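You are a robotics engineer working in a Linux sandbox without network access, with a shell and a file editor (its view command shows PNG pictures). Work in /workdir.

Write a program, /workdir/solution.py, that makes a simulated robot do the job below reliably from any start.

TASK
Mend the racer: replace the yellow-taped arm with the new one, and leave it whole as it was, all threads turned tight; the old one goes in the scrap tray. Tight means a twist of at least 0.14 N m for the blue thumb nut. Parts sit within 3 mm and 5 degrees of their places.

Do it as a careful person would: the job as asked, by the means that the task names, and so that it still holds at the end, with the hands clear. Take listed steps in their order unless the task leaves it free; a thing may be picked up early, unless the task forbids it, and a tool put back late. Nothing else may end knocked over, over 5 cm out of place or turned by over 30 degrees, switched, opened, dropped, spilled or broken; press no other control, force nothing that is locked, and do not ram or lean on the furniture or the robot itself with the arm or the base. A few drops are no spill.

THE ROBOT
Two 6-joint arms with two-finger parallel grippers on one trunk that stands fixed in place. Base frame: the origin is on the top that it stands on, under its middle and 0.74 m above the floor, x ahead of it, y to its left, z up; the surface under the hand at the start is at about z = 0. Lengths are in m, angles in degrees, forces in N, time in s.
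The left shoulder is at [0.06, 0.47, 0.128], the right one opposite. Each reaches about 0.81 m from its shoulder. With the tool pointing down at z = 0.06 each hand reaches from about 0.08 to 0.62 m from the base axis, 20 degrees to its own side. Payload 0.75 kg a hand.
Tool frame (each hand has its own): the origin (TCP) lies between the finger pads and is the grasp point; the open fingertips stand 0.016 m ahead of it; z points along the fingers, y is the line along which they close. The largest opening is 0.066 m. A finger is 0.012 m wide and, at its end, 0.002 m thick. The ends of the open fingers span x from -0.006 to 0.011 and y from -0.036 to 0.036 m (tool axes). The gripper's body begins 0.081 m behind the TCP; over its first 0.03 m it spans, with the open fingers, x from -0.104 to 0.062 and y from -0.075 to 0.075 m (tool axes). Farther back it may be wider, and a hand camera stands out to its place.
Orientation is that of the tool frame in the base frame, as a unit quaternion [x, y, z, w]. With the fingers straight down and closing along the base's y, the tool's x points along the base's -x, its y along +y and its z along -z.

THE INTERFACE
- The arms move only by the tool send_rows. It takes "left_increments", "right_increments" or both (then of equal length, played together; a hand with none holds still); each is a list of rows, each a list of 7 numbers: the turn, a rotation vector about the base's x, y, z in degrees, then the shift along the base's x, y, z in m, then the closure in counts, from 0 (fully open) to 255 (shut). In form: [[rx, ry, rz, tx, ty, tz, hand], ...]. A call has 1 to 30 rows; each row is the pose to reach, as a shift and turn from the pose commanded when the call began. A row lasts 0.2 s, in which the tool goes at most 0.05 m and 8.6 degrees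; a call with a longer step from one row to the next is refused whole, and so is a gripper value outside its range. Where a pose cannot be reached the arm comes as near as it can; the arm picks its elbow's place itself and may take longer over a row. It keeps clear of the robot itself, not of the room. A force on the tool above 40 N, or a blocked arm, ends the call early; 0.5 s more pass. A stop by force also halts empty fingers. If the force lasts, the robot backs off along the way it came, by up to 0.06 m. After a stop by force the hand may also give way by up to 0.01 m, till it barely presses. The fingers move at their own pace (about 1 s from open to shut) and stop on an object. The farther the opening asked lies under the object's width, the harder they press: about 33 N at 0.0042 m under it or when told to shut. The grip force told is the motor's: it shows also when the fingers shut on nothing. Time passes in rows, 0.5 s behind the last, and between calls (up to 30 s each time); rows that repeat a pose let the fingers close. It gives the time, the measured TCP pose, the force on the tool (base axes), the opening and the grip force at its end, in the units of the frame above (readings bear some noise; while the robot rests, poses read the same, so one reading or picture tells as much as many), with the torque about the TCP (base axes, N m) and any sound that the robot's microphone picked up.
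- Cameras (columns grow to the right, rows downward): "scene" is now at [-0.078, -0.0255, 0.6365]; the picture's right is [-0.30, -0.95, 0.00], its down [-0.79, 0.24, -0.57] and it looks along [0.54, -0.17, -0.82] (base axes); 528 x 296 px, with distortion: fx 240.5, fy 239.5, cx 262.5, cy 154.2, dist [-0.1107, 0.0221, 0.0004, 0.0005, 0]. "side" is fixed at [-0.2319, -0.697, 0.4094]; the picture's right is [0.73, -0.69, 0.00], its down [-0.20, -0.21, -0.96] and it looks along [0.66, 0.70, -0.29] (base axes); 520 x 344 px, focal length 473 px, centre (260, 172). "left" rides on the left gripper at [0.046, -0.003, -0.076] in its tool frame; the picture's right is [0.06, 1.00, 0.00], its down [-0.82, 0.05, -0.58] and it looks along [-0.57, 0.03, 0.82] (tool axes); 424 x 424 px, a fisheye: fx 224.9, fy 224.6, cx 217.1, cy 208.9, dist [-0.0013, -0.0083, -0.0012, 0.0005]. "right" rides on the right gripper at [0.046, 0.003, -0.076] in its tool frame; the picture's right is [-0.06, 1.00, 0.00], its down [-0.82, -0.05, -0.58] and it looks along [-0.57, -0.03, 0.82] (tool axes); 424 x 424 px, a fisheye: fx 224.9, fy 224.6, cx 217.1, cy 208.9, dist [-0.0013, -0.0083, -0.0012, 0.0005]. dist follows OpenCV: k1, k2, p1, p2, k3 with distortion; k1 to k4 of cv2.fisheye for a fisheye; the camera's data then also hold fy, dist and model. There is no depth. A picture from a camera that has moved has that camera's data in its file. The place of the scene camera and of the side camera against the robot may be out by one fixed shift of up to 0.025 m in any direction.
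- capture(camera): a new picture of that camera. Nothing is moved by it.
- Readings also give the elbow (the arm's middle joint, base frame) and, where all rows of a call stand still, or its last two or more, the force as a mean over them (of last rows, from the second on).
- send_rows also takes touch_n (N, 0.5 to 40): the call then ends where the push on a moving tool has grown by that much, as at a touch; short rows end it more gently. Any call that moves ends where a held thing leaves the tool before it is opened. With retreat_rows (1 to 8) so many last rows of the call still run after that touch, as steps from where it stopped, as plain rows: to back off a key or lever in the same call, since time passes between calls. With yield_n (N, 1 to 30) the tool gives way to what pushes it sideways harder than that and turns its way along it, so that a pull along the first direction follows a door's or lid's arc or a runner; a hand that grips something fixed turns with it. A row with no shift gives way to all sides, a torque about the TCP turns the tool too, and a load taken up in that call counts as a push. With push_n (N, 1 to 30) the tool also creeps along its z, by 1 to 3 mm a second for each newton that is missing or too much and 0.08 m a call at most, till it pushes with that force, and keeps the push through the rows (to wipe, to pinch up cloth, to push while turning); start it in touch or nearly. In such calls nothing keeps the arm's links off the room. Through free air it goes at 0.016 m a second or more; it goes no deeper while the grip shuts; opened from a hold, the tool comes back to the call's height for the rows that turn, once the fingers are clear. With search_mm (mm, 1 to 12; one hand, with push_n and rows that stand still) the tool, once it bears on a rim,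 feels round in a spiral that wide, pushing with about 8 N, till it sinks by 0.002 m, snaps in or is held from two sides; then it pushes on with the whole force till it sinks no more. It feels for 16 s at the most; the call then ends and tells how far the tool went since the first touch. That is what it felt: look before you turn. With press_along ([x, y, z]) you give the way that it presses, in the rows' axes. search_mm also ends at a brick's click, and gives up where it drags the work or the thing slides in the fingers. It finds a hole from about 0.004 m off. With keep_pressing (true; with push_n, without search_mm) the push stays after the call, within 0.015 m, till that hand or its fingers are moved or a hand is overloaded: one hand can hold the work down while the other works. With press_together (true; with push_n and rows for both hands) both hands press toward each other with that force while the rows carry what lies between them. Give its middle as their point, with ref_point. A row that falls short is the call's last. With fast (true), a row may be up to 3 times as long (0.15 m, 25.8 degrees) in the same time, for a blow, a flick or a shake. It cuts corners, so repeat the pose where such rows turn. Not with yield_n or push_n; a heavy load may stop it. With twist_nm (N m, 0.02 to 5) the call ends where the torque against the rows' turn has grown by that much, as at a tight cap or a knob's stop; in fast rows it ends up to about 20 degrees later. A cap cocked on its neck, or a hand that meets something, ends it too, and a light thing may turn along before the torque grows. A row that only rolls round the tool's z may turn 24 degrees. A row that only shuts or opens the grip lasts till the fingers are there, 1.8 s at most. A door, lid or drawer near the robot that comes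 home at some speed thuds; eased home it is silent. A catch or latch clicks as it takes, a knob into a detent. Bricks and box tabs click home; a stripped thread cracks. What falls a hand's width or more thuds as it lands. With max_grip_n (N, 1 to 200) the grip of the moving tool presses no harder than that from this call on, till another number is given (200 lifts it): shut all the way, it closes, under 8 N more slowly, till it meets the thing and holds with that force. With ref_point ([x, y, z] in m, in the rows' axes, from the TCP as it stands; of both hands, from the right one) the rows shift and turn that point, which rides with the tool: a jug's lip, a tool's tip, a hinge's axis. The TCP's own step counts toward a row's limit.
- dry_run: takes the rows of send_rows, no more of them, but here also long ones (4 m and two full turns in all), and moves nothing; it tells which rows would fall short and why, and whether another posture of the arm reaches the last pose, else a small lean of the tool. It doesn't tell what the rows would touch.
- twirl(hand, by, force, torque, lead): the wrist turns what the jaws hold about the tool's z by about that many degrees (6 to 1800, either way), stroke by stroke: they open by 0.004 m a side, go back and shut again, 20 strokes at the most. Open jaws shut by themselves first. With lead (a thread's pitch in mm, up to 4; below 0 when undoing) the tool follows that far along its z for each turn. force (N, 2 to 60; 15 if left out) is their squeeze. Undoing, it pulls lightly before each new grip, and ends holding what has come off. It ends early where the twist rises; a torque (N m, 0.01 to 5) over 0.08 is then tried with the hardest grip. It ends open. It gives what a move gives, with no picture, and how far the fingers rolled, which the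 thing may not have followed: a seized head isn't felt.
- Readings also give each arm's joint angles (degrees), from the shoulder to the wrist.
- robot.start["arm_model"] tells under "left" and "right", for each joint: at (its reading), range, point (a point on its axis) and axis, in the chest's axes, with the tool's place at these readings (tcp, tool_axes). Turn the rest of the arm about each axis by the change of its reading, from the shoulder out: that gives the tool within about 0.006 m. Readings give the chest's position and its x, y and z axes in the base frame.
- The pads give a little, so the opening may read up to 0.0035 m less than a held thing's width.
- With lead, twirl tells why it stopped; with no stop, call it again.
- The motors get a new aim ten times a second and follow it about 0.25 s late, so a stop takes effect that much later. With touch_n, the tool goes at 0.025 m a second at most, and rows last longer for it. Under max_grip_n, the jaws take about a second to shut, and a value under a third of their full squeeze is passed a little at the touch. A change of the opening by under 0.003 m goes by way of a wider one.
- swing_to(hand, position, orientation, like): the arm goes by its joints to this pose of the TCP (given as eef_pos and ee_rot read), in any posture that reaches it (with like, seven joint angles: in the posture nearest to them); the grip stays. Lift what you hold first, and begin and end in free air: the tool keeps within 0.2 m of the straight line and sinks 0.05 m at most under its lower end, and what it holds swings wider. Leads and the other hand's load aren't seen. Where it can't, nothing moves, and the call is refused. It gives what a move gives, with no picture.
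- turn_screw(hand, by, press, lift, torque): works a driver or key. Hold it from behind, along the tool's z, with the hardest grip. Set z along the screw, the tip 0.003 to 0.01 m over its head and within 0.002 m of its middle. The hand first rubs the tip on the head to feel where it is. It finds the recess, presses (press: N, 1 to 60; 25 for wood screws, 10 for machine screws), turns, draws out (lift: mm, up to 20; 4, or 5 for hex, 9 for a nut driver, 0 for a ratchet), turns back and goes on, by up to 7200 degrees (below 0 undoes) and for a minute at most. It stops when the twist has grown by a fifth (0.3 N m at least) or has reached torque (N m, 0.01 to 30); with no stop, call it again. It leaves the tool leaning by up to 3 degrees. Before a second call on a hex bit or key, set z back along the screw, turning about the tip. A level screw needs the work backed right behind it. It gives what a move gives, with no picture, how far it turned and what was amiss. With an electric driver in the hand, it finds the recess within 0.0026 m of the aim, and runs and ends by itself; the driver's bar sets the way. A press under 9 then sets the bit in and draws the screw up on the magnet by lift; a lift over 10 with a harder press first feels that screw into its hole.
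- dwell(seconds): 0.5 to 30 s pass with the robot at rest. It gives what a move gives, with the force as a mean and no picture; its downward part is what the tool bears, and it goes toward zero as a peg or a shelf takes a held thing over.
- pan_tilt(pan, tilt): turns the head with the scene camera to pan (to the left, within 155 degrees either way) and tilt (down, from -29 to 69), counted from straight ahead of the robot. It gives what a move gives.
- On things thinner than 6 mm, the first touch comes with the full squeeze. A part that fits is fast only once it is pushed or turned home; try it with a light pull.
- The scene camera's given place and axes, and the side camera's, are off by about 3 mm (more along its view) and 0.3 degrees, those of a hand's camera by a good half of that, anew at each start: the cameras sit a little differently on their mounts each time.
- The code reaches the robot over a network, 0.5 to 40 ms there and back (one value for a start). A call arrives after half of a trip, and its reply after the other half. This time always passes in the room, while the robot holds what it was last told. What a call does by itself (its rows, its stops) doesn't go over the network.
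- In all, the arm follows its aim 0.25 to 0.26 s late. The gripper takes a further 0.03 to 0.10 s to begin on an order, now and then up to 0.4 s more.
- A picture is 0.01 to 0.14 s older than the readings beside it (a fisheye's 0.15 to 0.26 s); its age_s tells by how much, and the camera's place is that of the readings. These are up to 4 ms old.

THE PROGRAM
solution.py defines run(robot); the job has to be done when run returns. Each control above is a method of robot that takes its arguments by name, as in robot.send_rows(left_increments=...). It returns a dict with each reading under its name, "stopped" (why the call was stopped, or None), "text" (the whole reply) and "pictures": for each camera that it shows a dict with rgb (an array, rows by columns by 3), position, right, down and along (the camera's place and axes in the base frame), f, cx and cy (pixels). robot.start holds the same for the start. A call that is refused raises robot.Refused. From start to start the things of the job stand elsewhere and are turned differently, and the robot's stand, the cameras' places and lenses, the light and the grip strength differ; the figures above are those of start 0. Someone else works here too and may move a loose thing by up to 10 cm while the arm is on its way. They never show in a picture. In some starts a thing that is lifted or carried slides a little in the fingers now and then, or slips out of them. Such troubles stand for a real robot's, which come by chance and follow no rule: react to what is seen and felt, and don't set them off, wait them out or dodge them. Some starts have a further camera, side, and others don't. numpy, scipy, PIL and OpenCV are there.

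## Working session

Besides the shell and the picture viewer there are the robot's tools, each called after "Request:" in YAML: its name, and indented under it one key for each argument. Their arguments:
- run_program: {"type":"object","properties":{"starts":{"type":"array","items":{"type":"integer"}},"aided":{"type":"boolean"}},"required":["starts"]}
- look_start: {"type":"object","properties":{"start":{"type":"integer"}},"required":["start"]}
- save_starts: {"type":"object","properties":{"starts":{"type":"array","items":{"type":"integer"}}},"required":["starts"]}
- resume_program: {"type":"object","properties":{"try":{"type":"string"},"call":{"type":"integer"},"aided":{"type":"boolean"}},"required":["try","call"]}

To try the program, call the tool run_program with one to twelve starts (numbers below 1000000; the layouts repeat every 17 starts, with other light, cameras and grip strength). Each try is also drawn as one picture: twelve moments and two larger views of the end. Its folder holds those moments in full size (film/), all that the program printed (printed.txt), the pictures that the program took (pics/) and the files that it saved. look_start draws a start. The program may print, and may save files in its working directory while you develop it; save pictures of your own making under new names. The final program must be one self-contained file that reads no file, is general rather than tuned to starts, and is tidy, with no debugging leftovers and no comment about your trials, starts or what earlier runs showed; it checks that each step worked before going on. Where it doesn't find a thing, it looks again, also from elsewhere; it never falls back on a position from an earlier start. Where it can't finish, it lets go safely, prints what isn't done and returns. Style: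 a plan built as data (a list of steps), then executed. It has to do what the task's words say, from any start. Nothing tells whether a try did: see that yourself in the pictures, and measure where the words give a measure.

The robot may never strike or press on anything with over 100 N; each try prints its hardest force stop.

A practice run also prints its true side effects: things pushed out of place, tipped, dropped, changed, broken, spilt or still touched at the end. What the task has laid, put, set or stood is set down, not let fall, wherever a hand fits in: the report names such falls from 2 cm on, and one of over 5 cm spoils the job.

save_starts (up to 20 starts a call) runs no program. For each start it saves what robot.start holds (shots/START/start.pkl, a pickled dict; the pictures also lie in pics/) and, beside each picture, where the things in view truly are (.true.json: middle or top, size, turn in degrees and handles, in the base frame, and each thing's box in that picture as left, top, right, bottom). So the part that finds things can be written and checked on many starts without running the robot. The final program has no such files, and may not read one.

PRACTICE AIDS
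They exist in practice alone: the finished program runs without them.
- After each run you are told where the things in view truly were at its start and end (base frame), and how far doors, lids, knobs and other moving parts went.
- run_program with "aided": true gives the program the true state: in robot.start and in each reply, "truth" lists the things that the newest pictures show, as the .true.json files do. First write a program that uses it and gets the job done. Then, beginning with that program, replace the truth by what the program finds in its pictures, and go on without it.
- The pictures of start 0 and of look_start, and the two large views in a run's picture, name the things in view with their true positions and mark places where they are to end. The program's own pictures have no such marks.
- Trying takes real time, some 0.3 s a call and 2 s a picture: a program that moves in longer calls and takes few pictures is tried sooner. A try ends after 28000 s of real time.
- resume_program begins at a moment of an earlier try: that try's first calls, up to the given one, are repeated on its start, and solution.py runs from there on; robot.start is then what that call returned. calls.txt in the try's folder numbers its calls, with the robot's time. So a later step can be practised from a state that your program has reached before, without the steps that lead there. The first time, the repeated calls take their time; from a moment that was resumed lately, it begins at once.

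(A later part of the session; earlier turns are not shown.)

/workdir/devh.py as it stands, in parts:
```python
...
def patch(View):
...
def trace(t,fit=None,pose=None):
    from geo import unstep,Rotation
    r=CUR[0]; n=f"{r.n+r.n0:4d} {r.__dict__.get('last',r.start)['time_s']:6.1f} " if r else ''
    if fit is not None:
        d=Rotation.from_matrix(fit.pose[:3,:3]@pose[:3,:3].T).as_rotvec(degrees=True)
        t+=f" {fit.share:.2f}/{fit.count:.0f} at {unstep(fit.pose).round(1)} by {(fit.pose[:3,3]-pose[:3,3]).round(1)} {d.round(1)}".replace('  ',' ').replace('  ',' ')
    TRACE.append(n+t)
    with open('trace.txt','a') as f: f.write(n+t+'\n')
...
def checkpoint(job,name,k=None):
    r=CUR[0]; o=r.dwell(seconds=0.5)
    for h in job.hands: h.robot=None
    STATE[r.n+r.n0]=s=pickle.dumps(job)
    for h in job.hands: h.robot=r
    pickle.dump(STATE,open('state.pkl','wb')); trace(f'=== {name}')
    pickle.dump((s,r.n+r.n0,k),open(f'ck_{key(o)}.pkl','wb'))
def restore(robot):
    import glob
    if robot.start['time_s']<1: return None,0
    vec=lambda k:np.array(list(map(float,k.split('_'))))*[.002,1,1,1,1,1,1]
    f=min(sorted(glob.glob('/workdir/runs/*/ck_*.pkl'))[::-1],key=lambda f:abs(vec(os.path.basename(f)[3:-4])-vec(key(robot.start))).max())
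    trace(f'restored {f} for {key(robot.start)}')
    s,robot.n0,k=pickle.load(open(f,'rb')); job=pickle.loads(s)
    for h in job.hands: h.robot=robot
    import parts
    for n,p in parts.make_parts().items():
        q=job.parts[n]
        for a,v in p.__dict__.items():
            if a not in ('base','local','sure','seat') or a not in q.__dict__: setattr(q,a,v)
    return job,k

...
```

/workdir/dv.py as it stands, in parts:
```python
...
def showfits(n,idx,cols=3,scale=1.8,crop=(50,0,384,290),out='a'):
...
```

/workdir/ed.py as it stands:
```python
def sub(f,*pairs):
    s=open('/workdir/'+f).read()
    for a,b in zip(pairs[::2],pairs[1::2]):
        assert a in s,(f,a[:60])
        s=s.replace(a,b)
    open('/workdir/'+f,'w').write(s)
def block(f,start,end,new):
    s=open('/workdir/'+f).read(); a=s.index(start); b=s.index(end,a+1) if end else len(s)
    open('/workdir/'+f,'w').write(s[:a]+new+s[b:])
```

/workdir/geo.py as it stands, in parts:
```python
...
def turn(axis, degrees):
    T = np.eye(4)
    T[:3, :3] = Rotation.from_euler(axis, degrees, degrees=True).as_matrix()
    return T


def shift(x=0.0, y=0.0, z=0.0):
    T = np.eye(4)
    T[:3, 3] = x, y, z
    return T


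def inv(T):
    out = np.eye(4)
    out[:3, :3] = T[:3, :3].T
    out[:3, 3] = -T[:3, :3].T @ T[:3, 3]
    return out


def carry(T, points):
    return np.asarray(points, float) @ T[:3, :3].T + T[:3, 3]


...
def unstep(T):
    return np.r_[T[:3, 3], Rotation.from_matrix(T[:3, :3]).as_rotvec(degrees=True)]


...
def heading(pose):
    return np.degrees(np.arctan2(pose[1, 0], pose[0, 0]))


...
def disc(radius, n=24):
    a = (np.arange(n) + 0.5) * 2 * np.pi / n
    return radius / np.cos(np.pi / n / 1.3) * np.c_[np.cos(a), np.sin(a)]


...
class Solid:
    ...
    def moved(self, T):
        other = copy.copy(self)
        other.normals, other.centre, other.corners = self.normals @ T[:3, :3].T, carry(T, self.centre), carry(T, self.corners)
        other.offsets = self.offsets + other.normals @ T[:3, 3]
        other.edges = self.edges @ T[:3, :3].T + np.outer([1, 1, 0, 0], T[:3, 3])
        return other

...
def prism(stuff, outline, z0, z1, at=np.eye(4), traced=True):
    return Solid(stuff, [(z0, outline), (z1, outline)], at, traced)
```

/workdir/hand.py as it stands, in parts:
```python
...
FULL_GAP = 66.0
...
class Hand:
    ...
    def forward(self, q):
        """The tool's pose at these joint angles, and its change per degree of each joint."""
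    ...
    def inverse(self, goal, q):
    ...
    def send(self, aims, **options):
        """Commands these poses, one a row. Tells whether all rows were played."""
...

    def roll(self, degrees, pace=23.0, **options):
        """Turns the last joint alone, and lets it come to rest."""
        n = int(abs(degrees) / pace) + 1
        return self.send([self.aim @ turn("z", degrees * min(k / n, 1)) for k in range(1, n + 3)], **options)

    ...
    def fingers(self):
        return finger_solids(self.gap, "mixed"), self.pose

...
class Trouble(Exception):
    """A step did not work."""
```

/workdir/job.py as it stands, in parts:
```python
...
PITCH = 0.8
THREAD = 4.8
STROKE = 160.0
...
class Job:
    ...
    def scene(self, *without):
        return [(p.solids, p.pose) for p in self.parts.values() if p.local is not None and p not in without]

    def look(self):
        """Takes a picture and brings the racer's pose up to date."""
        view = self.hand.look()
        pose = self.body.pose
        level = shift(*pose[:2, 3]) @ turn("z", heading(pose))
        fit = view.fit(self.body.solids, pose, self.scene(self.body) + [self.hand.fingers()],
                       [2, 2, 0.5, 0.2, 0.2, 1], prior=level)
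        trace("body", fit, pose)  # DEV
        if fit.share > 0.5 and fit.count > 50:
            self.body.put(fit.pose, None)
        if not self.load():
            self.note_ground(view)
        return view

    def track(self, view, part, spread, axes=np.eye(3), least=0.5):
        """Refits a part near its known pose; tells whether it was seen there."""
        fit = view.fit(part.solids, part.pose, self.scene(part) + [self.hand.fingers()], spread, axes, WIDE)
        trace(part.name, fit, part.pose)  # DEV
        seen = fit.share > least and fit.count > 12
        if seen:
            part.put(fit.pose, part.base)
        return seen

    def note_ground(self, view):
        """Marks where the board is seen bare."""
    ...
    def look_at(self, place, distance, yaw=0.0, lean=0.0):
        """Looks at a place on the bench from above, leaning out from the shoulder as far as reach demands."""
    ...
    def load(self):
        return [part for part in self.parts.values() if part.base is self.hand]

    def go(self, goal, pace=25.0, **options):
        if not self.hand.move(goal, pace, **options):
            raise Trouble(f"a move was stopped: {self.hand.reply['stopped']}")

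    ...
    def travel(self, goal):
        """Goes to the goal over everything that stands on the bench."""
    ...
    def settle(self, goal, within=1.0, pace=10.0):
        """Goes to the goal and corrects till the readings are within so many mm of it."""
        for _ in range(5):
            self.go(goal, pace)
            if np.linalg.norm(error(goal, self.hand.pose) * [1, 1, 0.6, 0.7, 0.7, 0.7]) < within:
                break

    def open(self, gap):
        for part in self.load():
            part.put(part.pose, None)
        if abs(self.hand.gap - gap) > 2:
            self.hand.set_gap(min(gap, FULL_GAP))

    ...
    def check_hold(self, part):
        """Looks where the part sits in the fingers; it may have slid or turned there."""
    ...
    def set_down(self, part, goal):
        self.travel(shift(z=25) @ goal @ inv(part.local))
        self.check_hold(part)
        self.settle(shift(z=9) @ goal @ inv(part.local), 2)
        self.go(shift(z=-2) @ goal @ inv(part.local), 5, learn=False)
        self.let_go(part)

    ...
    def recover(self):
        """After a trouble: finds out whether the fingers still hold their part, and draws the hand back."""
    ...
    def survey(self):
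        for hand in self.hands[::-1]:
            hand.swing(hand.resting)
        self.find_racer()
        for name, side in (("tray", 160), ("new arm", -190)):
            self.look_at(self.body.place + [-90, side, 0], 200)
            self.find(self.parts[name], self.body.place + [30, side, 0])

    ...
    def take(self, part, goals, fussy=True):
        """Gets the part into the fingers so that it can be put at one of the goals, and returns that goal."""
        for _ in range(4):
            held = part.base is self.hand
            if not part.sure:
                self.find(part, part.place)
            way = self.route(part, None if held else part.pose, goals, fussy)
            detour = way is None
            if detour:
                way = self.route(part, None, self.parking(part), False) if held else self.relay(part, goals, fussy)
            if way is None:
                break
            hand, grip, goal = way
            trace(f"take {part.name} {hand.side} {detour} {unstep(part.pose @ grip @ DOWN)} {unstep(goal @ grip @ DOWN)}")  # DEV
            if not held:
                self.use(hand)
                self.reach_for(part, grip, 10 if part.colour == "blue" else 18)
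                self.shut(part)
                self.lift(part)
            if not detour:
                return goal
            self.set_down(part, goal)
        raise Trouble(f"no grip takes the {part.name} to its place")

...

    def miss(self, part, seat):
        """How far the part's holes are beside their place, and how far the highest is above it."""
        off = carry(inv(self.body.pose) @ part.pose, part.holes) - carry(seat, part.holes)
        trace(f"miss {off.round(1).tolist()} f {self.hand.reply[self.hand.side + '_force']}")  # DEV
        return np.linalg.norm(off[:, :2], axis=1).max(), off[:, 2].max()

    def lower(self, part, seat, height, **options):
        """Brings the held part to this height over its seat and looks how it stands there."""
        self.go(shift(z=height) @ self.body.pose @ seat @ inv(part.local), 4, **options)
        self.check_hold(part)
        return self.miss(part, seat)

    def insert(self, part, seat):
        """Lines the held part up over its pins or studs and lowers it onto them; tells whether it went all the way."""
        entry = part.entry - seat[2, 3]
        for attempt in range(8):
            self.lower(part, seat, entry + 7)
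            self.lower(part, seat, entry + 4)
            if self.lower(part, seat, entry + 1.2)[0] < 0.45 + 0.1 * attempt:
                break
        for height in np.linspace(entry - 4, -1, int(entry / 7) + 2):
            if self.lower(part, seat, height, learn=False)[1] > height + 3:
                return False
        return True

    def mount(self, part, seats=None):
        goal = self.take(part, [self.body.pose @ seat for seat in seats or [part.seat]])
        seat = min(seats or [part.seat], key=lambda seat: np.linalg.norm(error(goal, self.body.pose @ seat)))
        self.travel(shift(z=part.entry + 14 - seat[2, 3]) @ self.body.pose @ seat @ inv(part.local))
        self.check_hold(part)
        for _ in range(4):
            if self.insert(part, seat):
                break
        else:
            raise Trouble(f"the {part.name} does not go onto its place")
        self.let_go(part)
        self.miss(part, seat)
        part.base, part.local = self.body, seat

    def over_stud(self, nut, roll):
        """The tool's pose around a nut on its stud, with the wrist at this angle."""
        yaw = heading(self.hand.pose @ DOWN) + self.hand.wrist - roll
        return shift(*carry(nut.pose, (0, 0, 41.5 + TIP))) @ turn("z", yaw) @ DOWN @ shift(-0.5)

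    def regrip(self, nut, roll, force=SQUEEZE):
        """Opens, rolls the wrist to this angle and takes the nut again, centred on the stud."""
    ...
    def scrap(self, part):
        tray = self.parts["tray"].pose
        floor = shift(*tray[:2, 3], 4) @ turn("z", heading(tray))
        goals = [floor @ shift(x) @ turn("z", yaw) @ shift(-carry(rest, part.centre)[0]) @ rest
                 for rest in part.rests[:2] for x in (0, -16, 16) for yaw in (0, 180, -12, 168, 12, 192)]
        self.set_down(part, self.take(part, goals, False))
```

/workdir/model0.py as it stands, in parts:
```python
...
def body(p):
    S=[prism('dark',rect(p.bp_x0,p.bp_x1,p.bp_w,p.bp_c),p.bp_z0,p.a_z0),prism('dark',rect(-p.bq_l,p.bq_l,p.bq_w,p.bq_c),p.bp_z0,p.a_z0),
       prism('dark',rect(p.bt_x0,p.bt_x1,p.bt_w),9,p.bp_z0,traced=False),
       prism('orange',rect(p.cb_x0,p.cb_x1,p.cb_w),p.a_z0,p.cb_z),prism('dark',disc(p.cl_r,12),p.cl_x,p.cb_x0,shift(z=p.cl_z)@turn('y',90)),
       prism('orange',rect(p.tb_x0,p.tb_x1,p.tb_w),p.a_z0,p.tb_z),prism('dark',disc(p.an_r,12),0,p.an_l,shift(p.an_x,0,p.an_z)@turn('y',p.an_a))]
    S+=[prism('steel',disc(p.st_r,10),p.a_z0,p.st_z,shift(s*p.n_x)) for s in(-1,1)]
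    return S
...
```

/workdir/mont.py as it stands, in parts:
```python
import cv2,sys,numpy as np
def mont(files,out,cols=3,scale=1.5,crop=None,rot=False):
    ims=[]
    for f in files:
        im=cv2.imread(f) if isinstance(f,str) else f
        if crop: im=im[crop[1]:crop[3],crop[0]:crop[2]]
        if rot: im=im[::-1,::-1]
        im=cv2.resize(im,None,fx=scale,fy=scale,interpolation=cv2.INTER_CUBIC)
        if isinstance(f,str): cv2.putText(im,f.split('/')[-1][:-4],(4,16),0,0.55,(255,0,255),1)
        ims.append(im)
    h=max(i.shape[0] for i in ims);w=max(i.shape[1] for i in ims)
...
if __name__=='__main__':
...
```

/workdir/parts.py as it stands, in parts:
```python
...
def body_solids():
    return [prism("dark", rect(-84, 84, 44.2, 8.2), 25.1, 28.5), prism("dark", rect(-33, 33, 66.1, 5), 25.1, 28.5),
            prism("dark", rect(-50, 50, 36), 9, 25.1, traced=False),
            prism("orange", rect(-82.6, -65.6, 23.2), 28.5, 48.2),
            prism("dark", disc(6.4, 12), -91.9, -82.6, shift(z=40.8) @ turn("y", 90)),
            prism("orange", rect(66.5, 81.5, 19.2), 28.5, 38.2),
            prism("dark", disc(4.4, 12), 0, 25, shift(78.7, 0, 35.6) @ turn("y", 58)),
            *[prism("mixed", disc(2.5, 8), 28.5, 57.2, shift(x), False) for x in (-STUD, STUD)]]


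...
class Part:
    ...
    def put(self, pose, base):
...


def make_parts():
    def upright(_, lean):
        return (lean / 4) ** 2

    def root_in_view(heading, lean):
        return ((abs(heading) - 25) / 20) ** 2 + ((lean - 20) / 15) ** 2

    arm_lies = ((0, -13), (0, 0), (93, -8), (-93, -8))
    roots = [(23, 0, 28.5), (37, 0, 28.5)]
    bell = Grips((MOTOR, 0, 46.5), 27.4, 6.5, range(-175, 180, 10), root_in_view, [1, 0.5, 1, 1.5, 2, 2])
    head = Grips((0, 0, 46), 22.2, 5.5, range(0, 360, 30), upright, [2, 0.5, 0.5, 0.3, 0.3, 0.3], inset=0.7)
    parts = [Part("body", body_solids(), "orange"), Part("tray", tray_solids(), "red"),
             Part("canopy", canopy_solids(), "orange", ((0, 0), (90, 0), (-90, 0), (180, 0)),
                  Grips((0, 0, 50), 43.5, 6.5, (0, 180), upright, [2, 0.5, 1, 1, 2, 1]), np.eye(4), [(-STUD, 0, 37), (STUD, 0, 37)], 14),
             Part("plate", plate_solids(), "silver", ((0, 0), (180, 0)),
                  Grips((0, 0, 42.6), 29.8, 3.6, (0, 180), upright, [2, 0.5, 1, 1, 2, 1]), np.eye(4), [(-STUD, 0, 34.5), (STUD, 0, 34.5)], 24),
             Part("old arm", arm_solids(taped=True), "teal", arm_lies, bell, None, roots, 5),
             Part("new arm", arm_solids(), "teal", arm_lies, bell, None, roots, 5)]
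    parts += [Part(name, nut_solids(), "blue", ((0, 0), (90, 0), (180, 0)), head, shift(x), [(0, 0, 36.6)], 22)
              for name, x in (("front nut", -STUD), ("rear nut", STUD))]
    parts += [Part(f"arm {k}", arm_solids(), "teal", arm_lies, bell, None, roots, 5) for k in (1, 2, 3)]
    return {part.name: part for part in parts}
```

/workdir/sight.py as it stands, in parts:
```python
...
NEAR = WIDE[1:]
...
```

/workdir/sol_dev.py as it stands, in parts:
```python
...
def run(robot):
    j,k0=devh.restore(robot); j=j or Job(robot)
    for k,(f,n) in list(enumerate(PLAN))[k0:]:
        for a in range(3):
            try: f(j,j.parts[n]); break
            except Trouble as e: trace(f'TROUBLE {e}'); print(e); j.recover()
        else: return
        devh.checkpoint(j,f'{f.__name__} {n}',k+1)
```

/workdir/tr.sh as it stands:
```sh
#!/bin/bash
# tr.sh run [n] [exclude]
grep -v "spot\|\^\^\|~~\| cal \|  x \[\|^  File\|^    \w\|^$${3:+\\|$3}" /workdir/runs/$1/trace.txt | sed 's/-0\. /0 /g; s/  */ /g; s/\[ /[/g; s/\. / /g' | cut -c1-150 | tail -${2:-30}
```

```bash
cd /workdir && cat > e1.py <<'E'
from ed import *
sub('hand.py','''    def roll(self''','''    def nudge(self, change):
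        """Turns some joints a little. The others keep their aim, so that friction holds them exactly where they are."""
        end, way = self.q + change, np.clip(change / 0.05, -1, 1)
        aim = np.where(change == 0, self.inverse(self.aim, self.q), end + self.sag)
        rows = [aim + self.slack * way - change * left for left in np.linspace(1, 0, int(abs(change).max() / 0.5) + 2)[1:]]
        done = self.send([self.forward(q)[0] for q in rows + rows[-1:] * 2 + [aim]])
        self.sag[3:] += 0.3 * np.clip(end - self.q, -0.4, 0.4)[3:] * abs(way[3:])
        return done

    def roll(self''')
block('job.py','    def look(self','    def track','''    def arms(self):
        return [part for part in self.parts.values() if part.base is self.body and part.colour == "teal"]

    def locate(self, view, arms):
        """Brings the racer's pose up to date from its body and these arms; tells whether it was seen well."""
        pose = self.body.pose
        solids = self.body.solids + [solid.moved(arm.local) for arm in arms for solid in arm.solids]
        fit = view.fit(solids, pose, self.scene(self.body, *arms) + [self.hand.fingers()], [2, 2, 0.5, 0.2, 0.2, 1],
                       stages=NEAR if arms else NEAR[2:], prior=shift(*pose[:2, 3]) @ turn("z", heading(pose)))
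        trace("body", fit, pose)  # DEV
        seen = fit.share > 0.55 and fit.count > 90
        if seen:
            self.body.put(fit.pose, None)
        return seen

    def look(self):
        view = self.hand.look()
        self.locate(view, self.arms())
        if not self.load():
            self.note_ground(view)
        return view

    def inspect(self):
        """Looks down on the racer and measures how each part sits on it."""
        self.open(FULL_GAP)
        view = self.look_at(self.body.place, 105, 35)
        if view is None or not self.locate(view, []):
            return
        for part in self.parts.values():
            if part.base is self.body and part.colour != "blue":
                self.track(view, part, [1.5, 1.5, 0.3, 0.3, 0.3, 1.5])
                trace(f"  sits {part.name} {unstep(inv(part.seat) @ part.local)}")  # DEV

''')
block('job.py','    def miss(self','    def mount','''    def miss(self, part, seat):
        """How far the part's holes lie from their places."""
        off = carry(part.pose, part.holes) - carry(self.body.pose @ seat, part.holes)
        trace(f"miss {off.round(1).tolist()} f {self.hand.reply[self.hand.side + '_force']}")  # DEV
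        return off

    def line_up(self, part, seat, entry):
        """Holds the part over its pins so that a turn of the shoulder alone sinks it onto them; returns that turn per mm."""
        hand = self.hand
        for attempt in range(14):
            self.check_hold(part)
            off = self.miss(part, seat).mean(0) - (0, 0, entry - 1)
            lever = carry(part.pose, part.holes).mean(0) - hand.pose[:3, 3]
            jacobian = hand.forward(hand.q + hand.offsets)[1]
            slopes = hand.stand[:3, :3] @ jacobian[:3] + np.radians(np.cross((hand.stand[:3, :3] @ jacobian[3:]).T, lever)).T
            sink = -np.eye(6)[1] / slopes[2, 1]
            beside = (off + slopes @ sink * off[2])[:2]
            trace(f"beside {beside}")  # DEV
            if not 2 < off[2] < 7 or np.linalg.norm(beside) > 2.5:
                self.go(shift(*-(slopes @ sink * 4.5)[:2], entry + 3.5) @ self.body.pose @ seat @ inv(part.local), 4)
            elif np.linalg.norm(beside) > 0.3 + 0.03 * attempt:
                hand.nudge(np.r_[0, 0, 0, np.linalg.solve(slopes[:2, 3:5], -0.8 * beside), 0])
            else:
                return sink * (off[2] + 4.5)
        raise Trouble(f"the {part.name} cannot be lined up")

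    def insert(self, part, seat):
        """Lowers the held part onto its pins or studs; tells whether it went all the way."""
        entry = part.entry - seat[2, 3]
        self.hand.nudge(self.line_up(part, seat, entry))
        self.check_hold(part)
        if self.miss(part, seat)[:, 2].max() > entry - 1.5:
            return False
        for height in np.linspace(entry - 5, -1.5, int(entry / 8) + 2)[1:]:
            self.go(shift(z=height) @ self.body.pose @ seat @ inv(part.local), 3, learn=False)
            self.check_hold(part)
            if self.miss(part, seat)[:, 2].max() > height + 3:
                return False
        return True

''')
sub('job.py','''        self.travel(shift(z=part.entry + 14 - seat[2, 3]) @ self.body.pose @ seat @ inv(part.local))
        self.check_hold(part)
        for _ in range(4):
            if''','''        for _ in range(4):
            self.travel(shift(z=part.entry + 12 - seat[2, 3]) @ self.body.pose @ seat @ inv(part.local))
            if''','''        part.base, part.local = self.body, seat
''','''        part.base, part.local = self.body, seat
        if part.colour != "blue":
            self.inspect()
''','''        self.set_down(part, self.take(part, goals, False))''','''        self.set_down(part, self.take(part, goals, False))
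        self.inspect()''')
sub('parts.py','''prism("mixed", disc(2.5, 8), 28.5, 57.2, shift(x), False)''','''prism("mixed", disc(2.5, 8), 28.5, 58, shift(x), False)''')
E
python e1.py; cat > solution.py <<'E'
import sys; sys.path.insert(0,'/workdir')
from job import *
import devh
devh.patch(View)
def mz(h): return h.reply[h.side+'_moment'][2]
def screw(j,nut):
    j.mount(nut,[nut.seat@shift(z=THREAD)@turn('z',a) for a in range(0,360,90)]); h=j.hand
    h.roll(-STROKE-h.wrist); j.look(); j.settle(j.over_stud(nut,-STROKE)@shift(z=-12),1.5)
    for k in range(9):
        j.regrip(nut,-STROKE,8)
        w=h.wrist; ok=h.roll(2*STROKE,twist_nm=0.06)
        trace(f'run {h.wrist-w:.0f} gap {h.gap:.1f} grip {h.reply[h.side+"_grip_force"]} mz {mz(h)} {ok}')
        nut.local=nut.local@shift(z=-min(PITCH*(h.wrist-w)/360,nut.local[2,3]))
        j.open(nut.grips.width+7); v=j.look(); old=nut.local; j.track(v,nut,[.1,.1,2,.1,.1,.1]); trace(f'height {nut.local[2,3]:.2f} model {old[2,3]:.2f}'); nut.local=old
        if not ok: break
    devh.checkpoint(j,'run down',9)
def tight(j,nut):
    h=j.hand; j.regrip(nut,-60,18); w=h.wrist; C=[]
    for k in range(60):
        h.roll(4); C.append((round(h.wrist-w,1),mz(h)))
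        if abs(mz(h))>0.26: break
    trace('tighten '+' '.join(f'{a}:{b}' for a,b in C)); C=[]
    for k in range(25):
        h.roll(-2); C.append((round(h.wrist-w,1),mz(h)))
    trace('loosen '+' '.join(f'{a}:{b}' for a,b in C))
PLAN=[(lambda j,_:j.survey(),'body'),(Job.park,'canopy'),(Job.unscrew,'front nut'),(Job.unscrew,'rear nut'),(Job.park,'plate'),(Job.scrap,'old arm'),
(Job.mount,'new arm'),(Job.mount,'plate'),(screw,'front nut'),(tight,'front nut')]
@devh.guard
def run(robot):
    j,k0=devh.restore(robot); j=j or Job(robot)
    for k,(f,n) in list(enumerate(PLAN))[k0:]:
        for a in range(3):
            try: f(j,j.parts[n]); break
            except Trouble as e: trace(f'TROUBLE {e}'); print(e); j.recover()
        else: return
        devh.checkpoint(j,f'{f.__name__} {n}',k+1)
E
python -c "import job"
```

```text
(no output)
```

Request:
resume_program:
  try: "runs/015_start0"
  call: 198
  aided: true

```text
start 0: the program ran to its end; ended at 798 s after 343 calls; force stops 0; side effects: rq nut0 is still touched; rq base is still touched; picture: runs/021_start0/film.png
truly, at the start (base frame, m): arm middle [0.377, -0.172, 0.038], turned -45.0 degrees; arm middle [0.377, -0.077, 0.038], turned 45.0 degrees; arm middle [0.283, -0.078, 0.038], turned 135.0 degrees; arm middle [0.386, -0.367, 0.03], turned 39.0 degrees; silver clamp plate middle [0.33, -0.125, 0.041], turned -90.0 degrees; orange canopy middle [0.33, -0.125, 0.051], turned -90.0 degrees; yellow-taped arm middle [0.283, -0.172, 0.038], turned -135.0 degrees; scrap top [0.42, 0.08, 0.013], turned -90.0 degrees; scrap tray middle [0.42, 0.08, 0.023], turned -90.0 degrees; racer body middle [0.334, -0.125, 0.034], turned -90.0 degrees; green repair board middle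 [0.33, -0.125, 0.014], turned -90.0 degrees; racer leaflet middle [0.608, -0.134, 0.133], turned -91.0 degrees; landing pad middle [0.366, 0.37, 0.001], its own corners [[0.208, 0.537, 0.001], [0.205, 0.21, 0.001], [0.535, 0.212, 0.001], [0.425, 0.393, 0.001]], 88% lying open; grey wire reel middle [0.699, 0.265, 0.377], turned 90.0 degrees
truly, at the end (base frame, m): arm middle [0.379, -0.171, 0.038], turned -46.0 degrees; arm middle [0.378, -0.075, 0.038], turned 47.0 degrees; arm middle [0.284, -0.076, 0.038], turned 135.0 degrees; arm middle [0.285, -0.171, 0.038], turned -135.0 degrees; silver clamp plate middle [0.332, -0.123, 0.042], turned -89.0 degrees; blue thumb nut middle [0.288, -0.123, 0.043], turned -138.0 degrees; blue thumb nut middle [0.273, 0.007, 0.016], turned -56.0 degrees; orange canopy middle [0.32, -0.271, 0.023], turned -90.0 degrees; yellow-taped arm middle [0.423, 0.075, 0.034], turned -102.0 degrees; scrap top [0.421, 0.081, 0.013], turned -90.0 degrees; racer body middle [0.336, -0.123, 0.034], turned -90.0 degrees; green repair board middle [0.331, -0.124, 0.014], turned -90.0 degrees; scrap tray middle [0.421, 0.081, 0.023], turned -90.0 degrees; landing pad middle [0.366, 0.37, 0.001], its own corners [[0.208, 0.537, 0.001], [0.205, 0.21, 0.001], [0.535, 0.212, 0.001], [0.425, 0.393, 0.001]], 88% lying open; racer leaflet middle [0.608, -0.134, 0.133], turned -91.0 degrees
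a move was stopped: stopped in row 6 (right hand): the held thing left the tool; the commanded pose is now the measured one
```

```bash
cd /workdir; ./tr.sh 021_start0 400 "body\|arm [01]\|plate [01]\|nut [01]\|arm [123] [01]\|regrip" | sed 's/ f \[.*\, \(.*\)\]/ fz \1/' | cut -c1-100 | tail -n +2; grep 'tighten\|loosen' runs/021_start0/trace.txt
```

```text
 198 337.7 take old arm right False [254.77 -203.66 55.38 -29.28 2.96 166.38] [415.62 17.71 59.25 27
 207 352.7 ! send_rows ['stopped in row 6 (right hand): the held thing left the tool; the commanded 
 207 352.7 TROUBLE a move was stopped: stopped in row 6 (right hand): the held thing left the tool; 
 215 368.9 take old arm right False [264.87 -210.04 56.91 17.39 13.24 -105.35] [421.72 13.66 59.25 1
 243 413.4 sits arm 2 [0.01 -0.46 0.06 0.02 0.02 0.27]
 243 413.4 sits arm 3 [-0.23 0.43 -0.11 0.01 -0.02 -0.15]
 244 414.9 === scrap old arm
 244 414.9 take new arm right False [415.38 -356.17 55.75 5.99 -0.78 13.92] [256.18 -205.69 56.27 13
 263 447.0 miss [[4.0, -2.7, 18.7], [3.4, -2.1, 18.9]] fz -2.1
 263 447.0 beside [2.07 -4.91]
 265 448.9 miss [[1.2, 3.8, 11.7], [1.3, 3.7, 11.6]] fz -1.2
 265 448.9 beside [0.33 2.33]
 267 450.4 miss [[-0.5, 0.3, 8.9], [-0.5, 0.3, 8.9]] fz -2.3
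 267 450.4 beside [-1.13 -0.62]
 269 452.0 miss [[-0.4, 0.3, 9.3], [-0.4, 0.3, 9.3]] fz -1.0
 269 452.0 beside [-1.06 -0.69]
 271 453.5 miss [[-0.0, 1.1, 9.9], [-0.0, 1.1, 9.9]] fz -2.3
 271 453.5 beside [-0.71 0.02]
 273 455.0 miss [[0.4, 1.9, 10.6], [0.4, 1.9, 10.5]] fz -1.6
 273 455.0 beside [-0.38 0.68]
 275 456.6 miss [[0.4, 1.8, 10.8], [0.4, 1.8, 10.8]] fz -0.8
 275 456.6 beside [-0.4 0.55]
 277 458.1 miss [[0.5, 2.0, 11.0], [0.5, 2.0, 10.9]] fz -1.0
 277 458.1 beside [-0.31 0.73]
 279 459.7 miss [[0.6, 2.0, 11.1], [0.6, 2.0, 11.0]] fz -2.1
 279 459.7 beside [-0.27 0.68]
 281 461.2 miss [[-1.0, 0.8, 10.2], [-0.9, 0.7, 10.2]] fz -1.2
 281 461.2 beside [-1.69 -0.41]
 283 462.7 miss [[3.7, -0.7, 10.1], [3.3, -0.3, 10.3]] fz -1.3
 283 462.7 beside [2.78 -1.66]
 285 464.2 miss [[1.3, 3.2, 13.0], [1.4, 3.0, 12.8]] fz -1.1
 285 464.2 beside [0.34 1.48]
 287 465.7 miss [[-0.2, 0.2, 7.4], [-0.2, 0.2, 7.5]] fz -1.3
 287 465.7 beside [-0.6 -0.45]
 289 467.3 miss [[0.6, 0.0, 7.8], [0.5, 0.1, 7.8]] fz -3.0
 289 467.3 beside [0.08 -0.67]
 291 469.2 miss [[-0.2, -0.6, 1.6], [-0.3, -0.5, 1.8]] fz -0.4
 293 471.0 miss [[0.3, -0.5, 0.6], [0.3, -0.4, 0.4]] fz -0.9
 296 474.0 miss [[0.5, -0.6, 0.8], [0.5, -0.6, 0.9]] fz 0.6
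 300 482.0 sits new arm [-0.36 -0.02 0.04 0.03 0.03 -0.22]
 300 482.0 sits arm 2 [0.05 -0.43 0.1 0.03 0.03 0.32]
 300 482.0 sits arm 3 [-0.25 0.47 -0.21 0.05 -0.05 -0.25]
 301 483.5 === mount new arm
 301 483.5 take plate right False [263.52 -359.36 30.04 0.01 0.21 -1.51] [338.59 -132.88 55.85 -0.02
 320 511.6 miss [[1.0, 0.6, 36.7], [1.0, 0.6, 36.0]] fz -1.4
 320 511.6 beside [-0.13 -0.74]
 322 513.7 miss [[1.4, 1.6, 32.5], [1.4, 1.6, 32.0]] fz -1.2
 322 513.7 beside [0.59 0.61]
 324 515.6 miss [[1.0, 1.2, 31.8], [1.0, 1.1, 31.3]] fz -1.4
 324 515.6 beside [0.25 0.19]
 326 517.4 miss [[0.8, 0.9, 30.9], [0.8, 0.8, 30.5]] fz -0.2
 326 517.4 beside [0.07 -0.06]
 328 519.1 miss [[-0.4, 0.4, 28.0], [-0.4, 0.3, 27.3]] fz -0.6
 328 519.1 beside [-0.82 -0.21]
 330 520.7 miss [[0.1, -0.5, 28.2], [0.1, -0.4, 27.7]] fz -1.5
 330 520.7 beside [-0.34 -1.02]
 332 522.4 miss [[-0.3, -1.0, 28.8], [-0.3, -0.9, 28.2]] fz -0.7
 332 522.4 beside [-0.8 -1.59]
 334 524.0 miss [[-0.2, -1.0, 29.0], [-0.2, -0.9, 28.4]] fz -1.1
 334 524.0 beside [-0.78 -1.59]
 336 525.7 miss [[-0.3, 0.1, 29.3], [-0.3, 0.1, 28.5]] fz -1.2
 336 525.7 beside [-0.89 -0.58]
 338 527.3 miss [[0.5, -0.6, 29.3], [0.5, -0.4, 28.9]] fz -0.9
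 338 527.3 beside [-0.11 -1.16]
 340 528.9 miss [[0.7, 1.0, 29.3], [0.7, 1.0, 29.0]] fz -0.4
 340 528.9 beside [0.16 0.31]
 342 530.9 miss [[-0.6, -0.9, 19.6], [-0.6, -0.8, 18.0]] fz -0.9
 344 532.7 miss [[-0.5, 1.3, 14.3], [-0.5, 1.1, 14.3]] fz -1.6
 346 534.6 miss [[-1.0, -0.4, 6.7], [-1.0, -0.5, 6.7]] fz -1.4
 348 536.4 miss [[0.3, 0.7, 3.5], [0.3, 0.5, 3.8]] fz -0.9
 350 538.2 miss [[-0.1, 0.7, 0.0], [-0.1, 0.4, 0.1]] fz 0.5
 353 541.2 miss [[-0.0, 0.7, -0.1], [-0.1, 0.4, -0.0]] fz 0.1
 357 545.7 sits plate [-0.07 0.58 -0.14 0.04 0.05 -0.12]
 357 545.7 sits new arm [-0.23 0.2 0.1 0.09 0.04 -0.25]
 357 545.7 sits arm 2 [0.46 -0.16 0.15 0.04 0.04 0.38]
 357 545.7 sits arm 3 [-0.08 0.32 -0.25 0.08 -0.07 -0.33]
 358 547.3 === mount plate
 358 547.3 take front nut right False [338.93 -41.52 30.27 0.28 0.67 -62.34] [291.98 -132.53 62.23 -
 374 569.1 miss [[-3.7, -0.7, 26.9]] fz -1.7
 374 569.1 beside [-4.56 -1.99]
 376 570.8 miss [[4.5, 1.1, 22.8]] fz -0.8
 376 570.8 beside [3.89 0.26]
 378 572.6 miss [[0.1, 1.4, 24.4]] fz -1.5
 378 572.6 beside [-0.6 0.41]
 380 574.1 miss [[0.5, -1.1, 20.9]] fz -1.2
 380 574.1 beside [0.07 -1.67]
 382 575.7 miss [[-0.8, 0.7, 21.3]] fz -0.2
 382 575.7 beside [-1.24 0.07]
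 384 577.3 miss [[0.6, 1.2, 21.5]] fz -1.3
 384 577.3 beside [0.09 0.51]
 386 578.8 miss [[-0.3, -0.3, 21.9]] fz -0.9
 386 578.8 beside [-0.82 -1.08]
 388 580.3 miss [[0.5, 1.3, 21.9]] fz -0.2
 388 580.3 beside [0.01 0.56]
 390 581.8 miss [[-0.2, -0.3, 22.0]] fz -0.5
 390 581.8 beside [-0.7 -1.01]
 392 583.4 miss [[1.3, 2.9, 22.2]] fz -1.2
 392 583.4 beside [0.81 2.16]
 394 584.9 miss [[0.3, 0.6, 22.3]] fz -0.3
 394 584.9 beside [-0.23 -0.24]
 396 586.9 miss [[0.2, -0.6, 12.4]] fz -0.6
 398 588.6 miss [[0.8, 0.1, 9.4]] fz 0.4
 400 590.7 miss [[-0.5, -1.2, 1.7]] fz -2.7
 402 592.4 miss [[0.2, 0.2, 0.4]] fz -0.9
 405 595.3 miss [[-0.3, -0.0, -0.1]] fz -0.2
 415 608.2 regrip [0.35 1.21 -12.5 ]
 419 617.5 run 319 gap 21.5 grip 8.4 mz 0.07 True
 421 618.5 height 3.81 model 4.09
 423 622.4 regrip [-0.26 -2.07 1.19]
 429 634.7 run 319 gap 20.6 grip 7.1 mz 0.08 True
 431 635.6 height 3.35 model 3.38
 433 639.6 regrip [1.6 -1.93 0.79]
 436 648.9 run 319 gap 20.5 grip 5.8 mz 0.08 True
 438 649.8 height 2.62 model 2.67
 440 653.8 regrip [0.71 -2.72 1.07]
 443 662.2 run 319 gap 20.8 grip 7.6 mz 0.05 True
 445 663.4 height 2.15 model 1.96
 447 667.3 regrip [1.6 -0.2 1.89]
 452 676.7 run 320 gap 20.7 grip 8.1 mz 0.05 True
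 454 677.6 height 1.42 model 1.25
 456 681.6 regrip [0.04 -1.35 2.15]
 460 692.5 run 319 gap 21.1 grip 8.0 mz 0.05 True
 462 693.4 height 0.66 model 0.54
 464 697.4 regrip [1.95 -1.9 0.7 ]
 467 706.6 run 319 gap 21.1 grip 9.0 mz 0.08 True
 469 707.5 height 0.22 model 0.00
 471 711.5 regrip [1.91 -0.78 1.53]
 474 717.1 ! send_rows ['stopped in row 7 (right hand): the torque grew by the amount asked; the com
 474 717.1 run 124 gap 11.9 grip 4.3 mz -0.08 False
 476 718.2 height -0.49 model 0.00
 477 719.5 === run down
 478 720.5 === screw front nut
 480 721.8 regrip [-0.28 11.07 -0.55]
 515 767.0 tighten 3.7:0.07 8.0:0.09 11.7:0.16 16.0:0.09 20.0:0.07 24.0:0.09 28.7:0.06 32.7:0.07 37.
 540 797.1 loosen 128.2:0.54 127.2:-0.06 125.4:-0.15 124.2:-0.2 121.3:-0.12 120.2:-0.42 118.9:-0.81 
 541 798.1 === tight front nut
 515  767.0 tighten 3.7:0.07 8.0:0.09 11.7:0.16 16.0:0.09 20.0:0.07 24.0:0.09 28.7:0.06 32.7:0.07 37.3:0.16 41.2:0.12 44.8:0.15 49.0:0.17 53.1:0.17 57.1:0.16 61.5:0.12 65.2:0.18 69.5:0.1 73.3:0.19 77.6:0.13 81.6:0.13 86.0:0.13 90.6:0.0 94.4:0.13 98.3:0.18 102.3:0.21 106.2:0.09 110.6:0.1 114.1:0.06 118.5:0.02 121.9:0.2 126.4:0.06 128.2:0.99
 540  797.1 loosen 128.2:0.54 127.2:-0.06 125.4:-0.15 124.2:-0.2 121.3:-0.12 120.2:-0.42 118.9:-0.81 117.6:-1.06 115.4:-1.28 113.4:-1.13 111.3:-1.02 109.5:-1.09 105.7:-0.4 104.2:-0.74 102.2:-0.63 100.1:-0.68 98.2:-0.78 95.9:-0.79 93.8:-0.71 92.5:-0.79 89.7:-0.64 88.3:-0.63 86.5:-0.71 84.3:-0.73 81.8:-0.71
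```

```bash
cd /workdir && python - <<'E'
import pickle,numpy as np
np.set_printoptions(precision=1,suppress=True,linewidth=200)
L=pickle.load(open('runs/021_start0/log.pkl','rb'))
for e in L:
    if e['kind']=='send_rows' and (204<=e['n']<=210 or 470<=e['n']<=486):
        o=e['o']; print(e['n'],len(e['k']['right_increments']),o['time_s'],np.array(o['right_eef_pos'])*1000,o['right_joint angles'],o['right_finger_gap'],o['right_force'],o['right_moment'])
        if o['stopped']: print('   ',o['stopped']); print('   ',[l for l in o['text'].split('\n') if not l.startswith(('time_s','left_','right_','chest','head pan'))])
E
python -c "
from dv import *
showfits('021_start0',['203','209','213','471','476','480'],3,1.35,(50,0,374,300))"
```

```text
205 5 348.6 [ 245.1 -201.    54.3] [65.3, 1.7, 0.0, 125.3, -21.1, 50.8, -89.2] 0.044 [-0.3, -0.8, -0.3] [-0.04, -0.02, 0.02]
206 1 350.1 [ 245.6 -200.5   54.7] [65.4, 1.7, 0.0, 125.3, -21.5, 50.8, -88.8] 0.0267 [-0.7, -0.8, 1.1] [0.05, 0.0, 0.07]
207 6 352.7 [ 246.1 -198.5   69.7] [65.4, -0.2, 0.0, 124.1, -20.7, 52.9, -90.2] 0.0034 [0.6, 0.2, 1.1] [-0.09, -0.05, -0.04]
    stopped in row 6 (right hand): the held thing left the tool; the commanded pose is now the measured one
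    ["right joints allow a turn about the tool's z of: [260.0, -80.0]", 'stopped in row 6 (right hand): the held thing left the tool; the commanded pose is now the measured one']
208 1 353.7 [ 245.6 -198.3   69.5] [65.4, -0.2, 0.0, 124.2, -20.5, 52.9, -90.2] 0.0133 [-0.4, 1.1, 0.6] [-0.03, -0.01, -0.05]
209 7 355.6 [ 245.2 -195.8  105.7] [65.6, -4.2, 0.0, 121.0, -19.1, 58.3, -92.8] 0.0133 [-0.6, -0.3, -0.7] [-0.04, 0.03, -0.01]
210 1 356.9 [ 245.5 -195.7  105.6] [65.6, -4.2, 0.0, 121.0, -19.2, 58.3, -92.8] 0.0659 [-0.2, -2.4, 0.3] [0.01, 0.03, 0.04]
470 16 711.5 [ 280.7 -123.7   59.1] [55.9, 16.7, 0.0, 101.0, 3.6, 61.9, -159.4] 0.0295 [0.4, 1.2, -0.9] [0.02, 0.0, -0.06]
472 4 713.0 [ 282.4 -124.2   61.2] [55.8, 16.5, 0.0, 101.0, 3.4, 61.8, -160.4] 0.0295 [1.2, 1.2, -0.5] [-0.04, 0.01, 0.0]
473 1 714.4 [ 281.8 -124.9   61.4] [55.7, 16.5, 0.0, 101.0, 3.5, 62.1, -160.4] 0.0212 [0.8, -1.0, -0.8] [0.06, 0.06, 0.0]
474 16 717.1 [ 283.4 -135.6   60.7] [55.7, 16.4, 0.0, 101.0, 1.1, 64.3, -36.4] 0.0119 [-1.3, -1.8, 0.6] [-0.08, 0.06, -0.08]
    stopped in row 7 (right hand): the torque grew by the amount asked; the commanded pose is now the measured one
    ["right joints allow a turn about the tool's z of: [210.0, -130.0]", 'stopped in row 7 (right hand): the torque grew by the amount asked; the commanded pose is now the measured one']
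475 1 718.2 [ 283.7 -135.2   60.7] [55.7, 16.4, 0.0, 101.0, 1.1, 64.2, -36.6] 0.0295 [0.7, -0.1, 0.1] [-0.04, 0.01, -0.02]
479 4 721.8 [ 283.3 -134.2   60.9] [55.5, 16.4, 0.0, 101.0, 1.9, 64.0, -60.9] 0.0295 [-0.5, 0.3, -0.1] [-0.02, 0.0, -0.02]
481 5 723.6 [ 285.5 -120.6   62.9] [55.6, 16.6, 0.0, 100.4, 3.6, 61.4, -61.2] 0.0295 [0.3, 0.8, 0.5] [-0.03, -0.03, -0.02]
482 4 724.9 [ 284.1 -123.2   61.2] [55.6, 16.7, 0.0, 100.6, 3.4, 61.9, -61.2] 0.0295 [0.2, 0.5, -1.2] [0.0, -0.04, -0.03]
483 1 726.5 [ 283.6 -123.7   61.3] [55.6, 16.7, 0.0, 100.6, 3.4, 62.1, -61.2] 0.021 [-0.7, 0.8, 0.8] [-0.08, 0.03, -0.01]
484 3 727.7 [ 283.6 -123.7   61.3] [55.7, 16.7, 0.0, 100.6, 3.4, 62.1, -57.5] 0.021 [-0.9, -1.9, 0.8] [0.02, 0.1, 0.07]
485 3 728.8 [ 283.8 -124.    61.3] [55.7, 16.7, 0.0, 100.6, 3.3, 62.1, -53.3] 0.021 [-0.4, -1.0, -0.4] [0.11, 0.08, 0.09]
486 3 729.9 [ 283.7 -123.5   61.3] [55.7, 16.7, 0.0, 100.6, 3.3, 62.0, -49.6] 0.021 [0.6, -0.5, 0.0] [-0.07, 0.08, 0.16]
```

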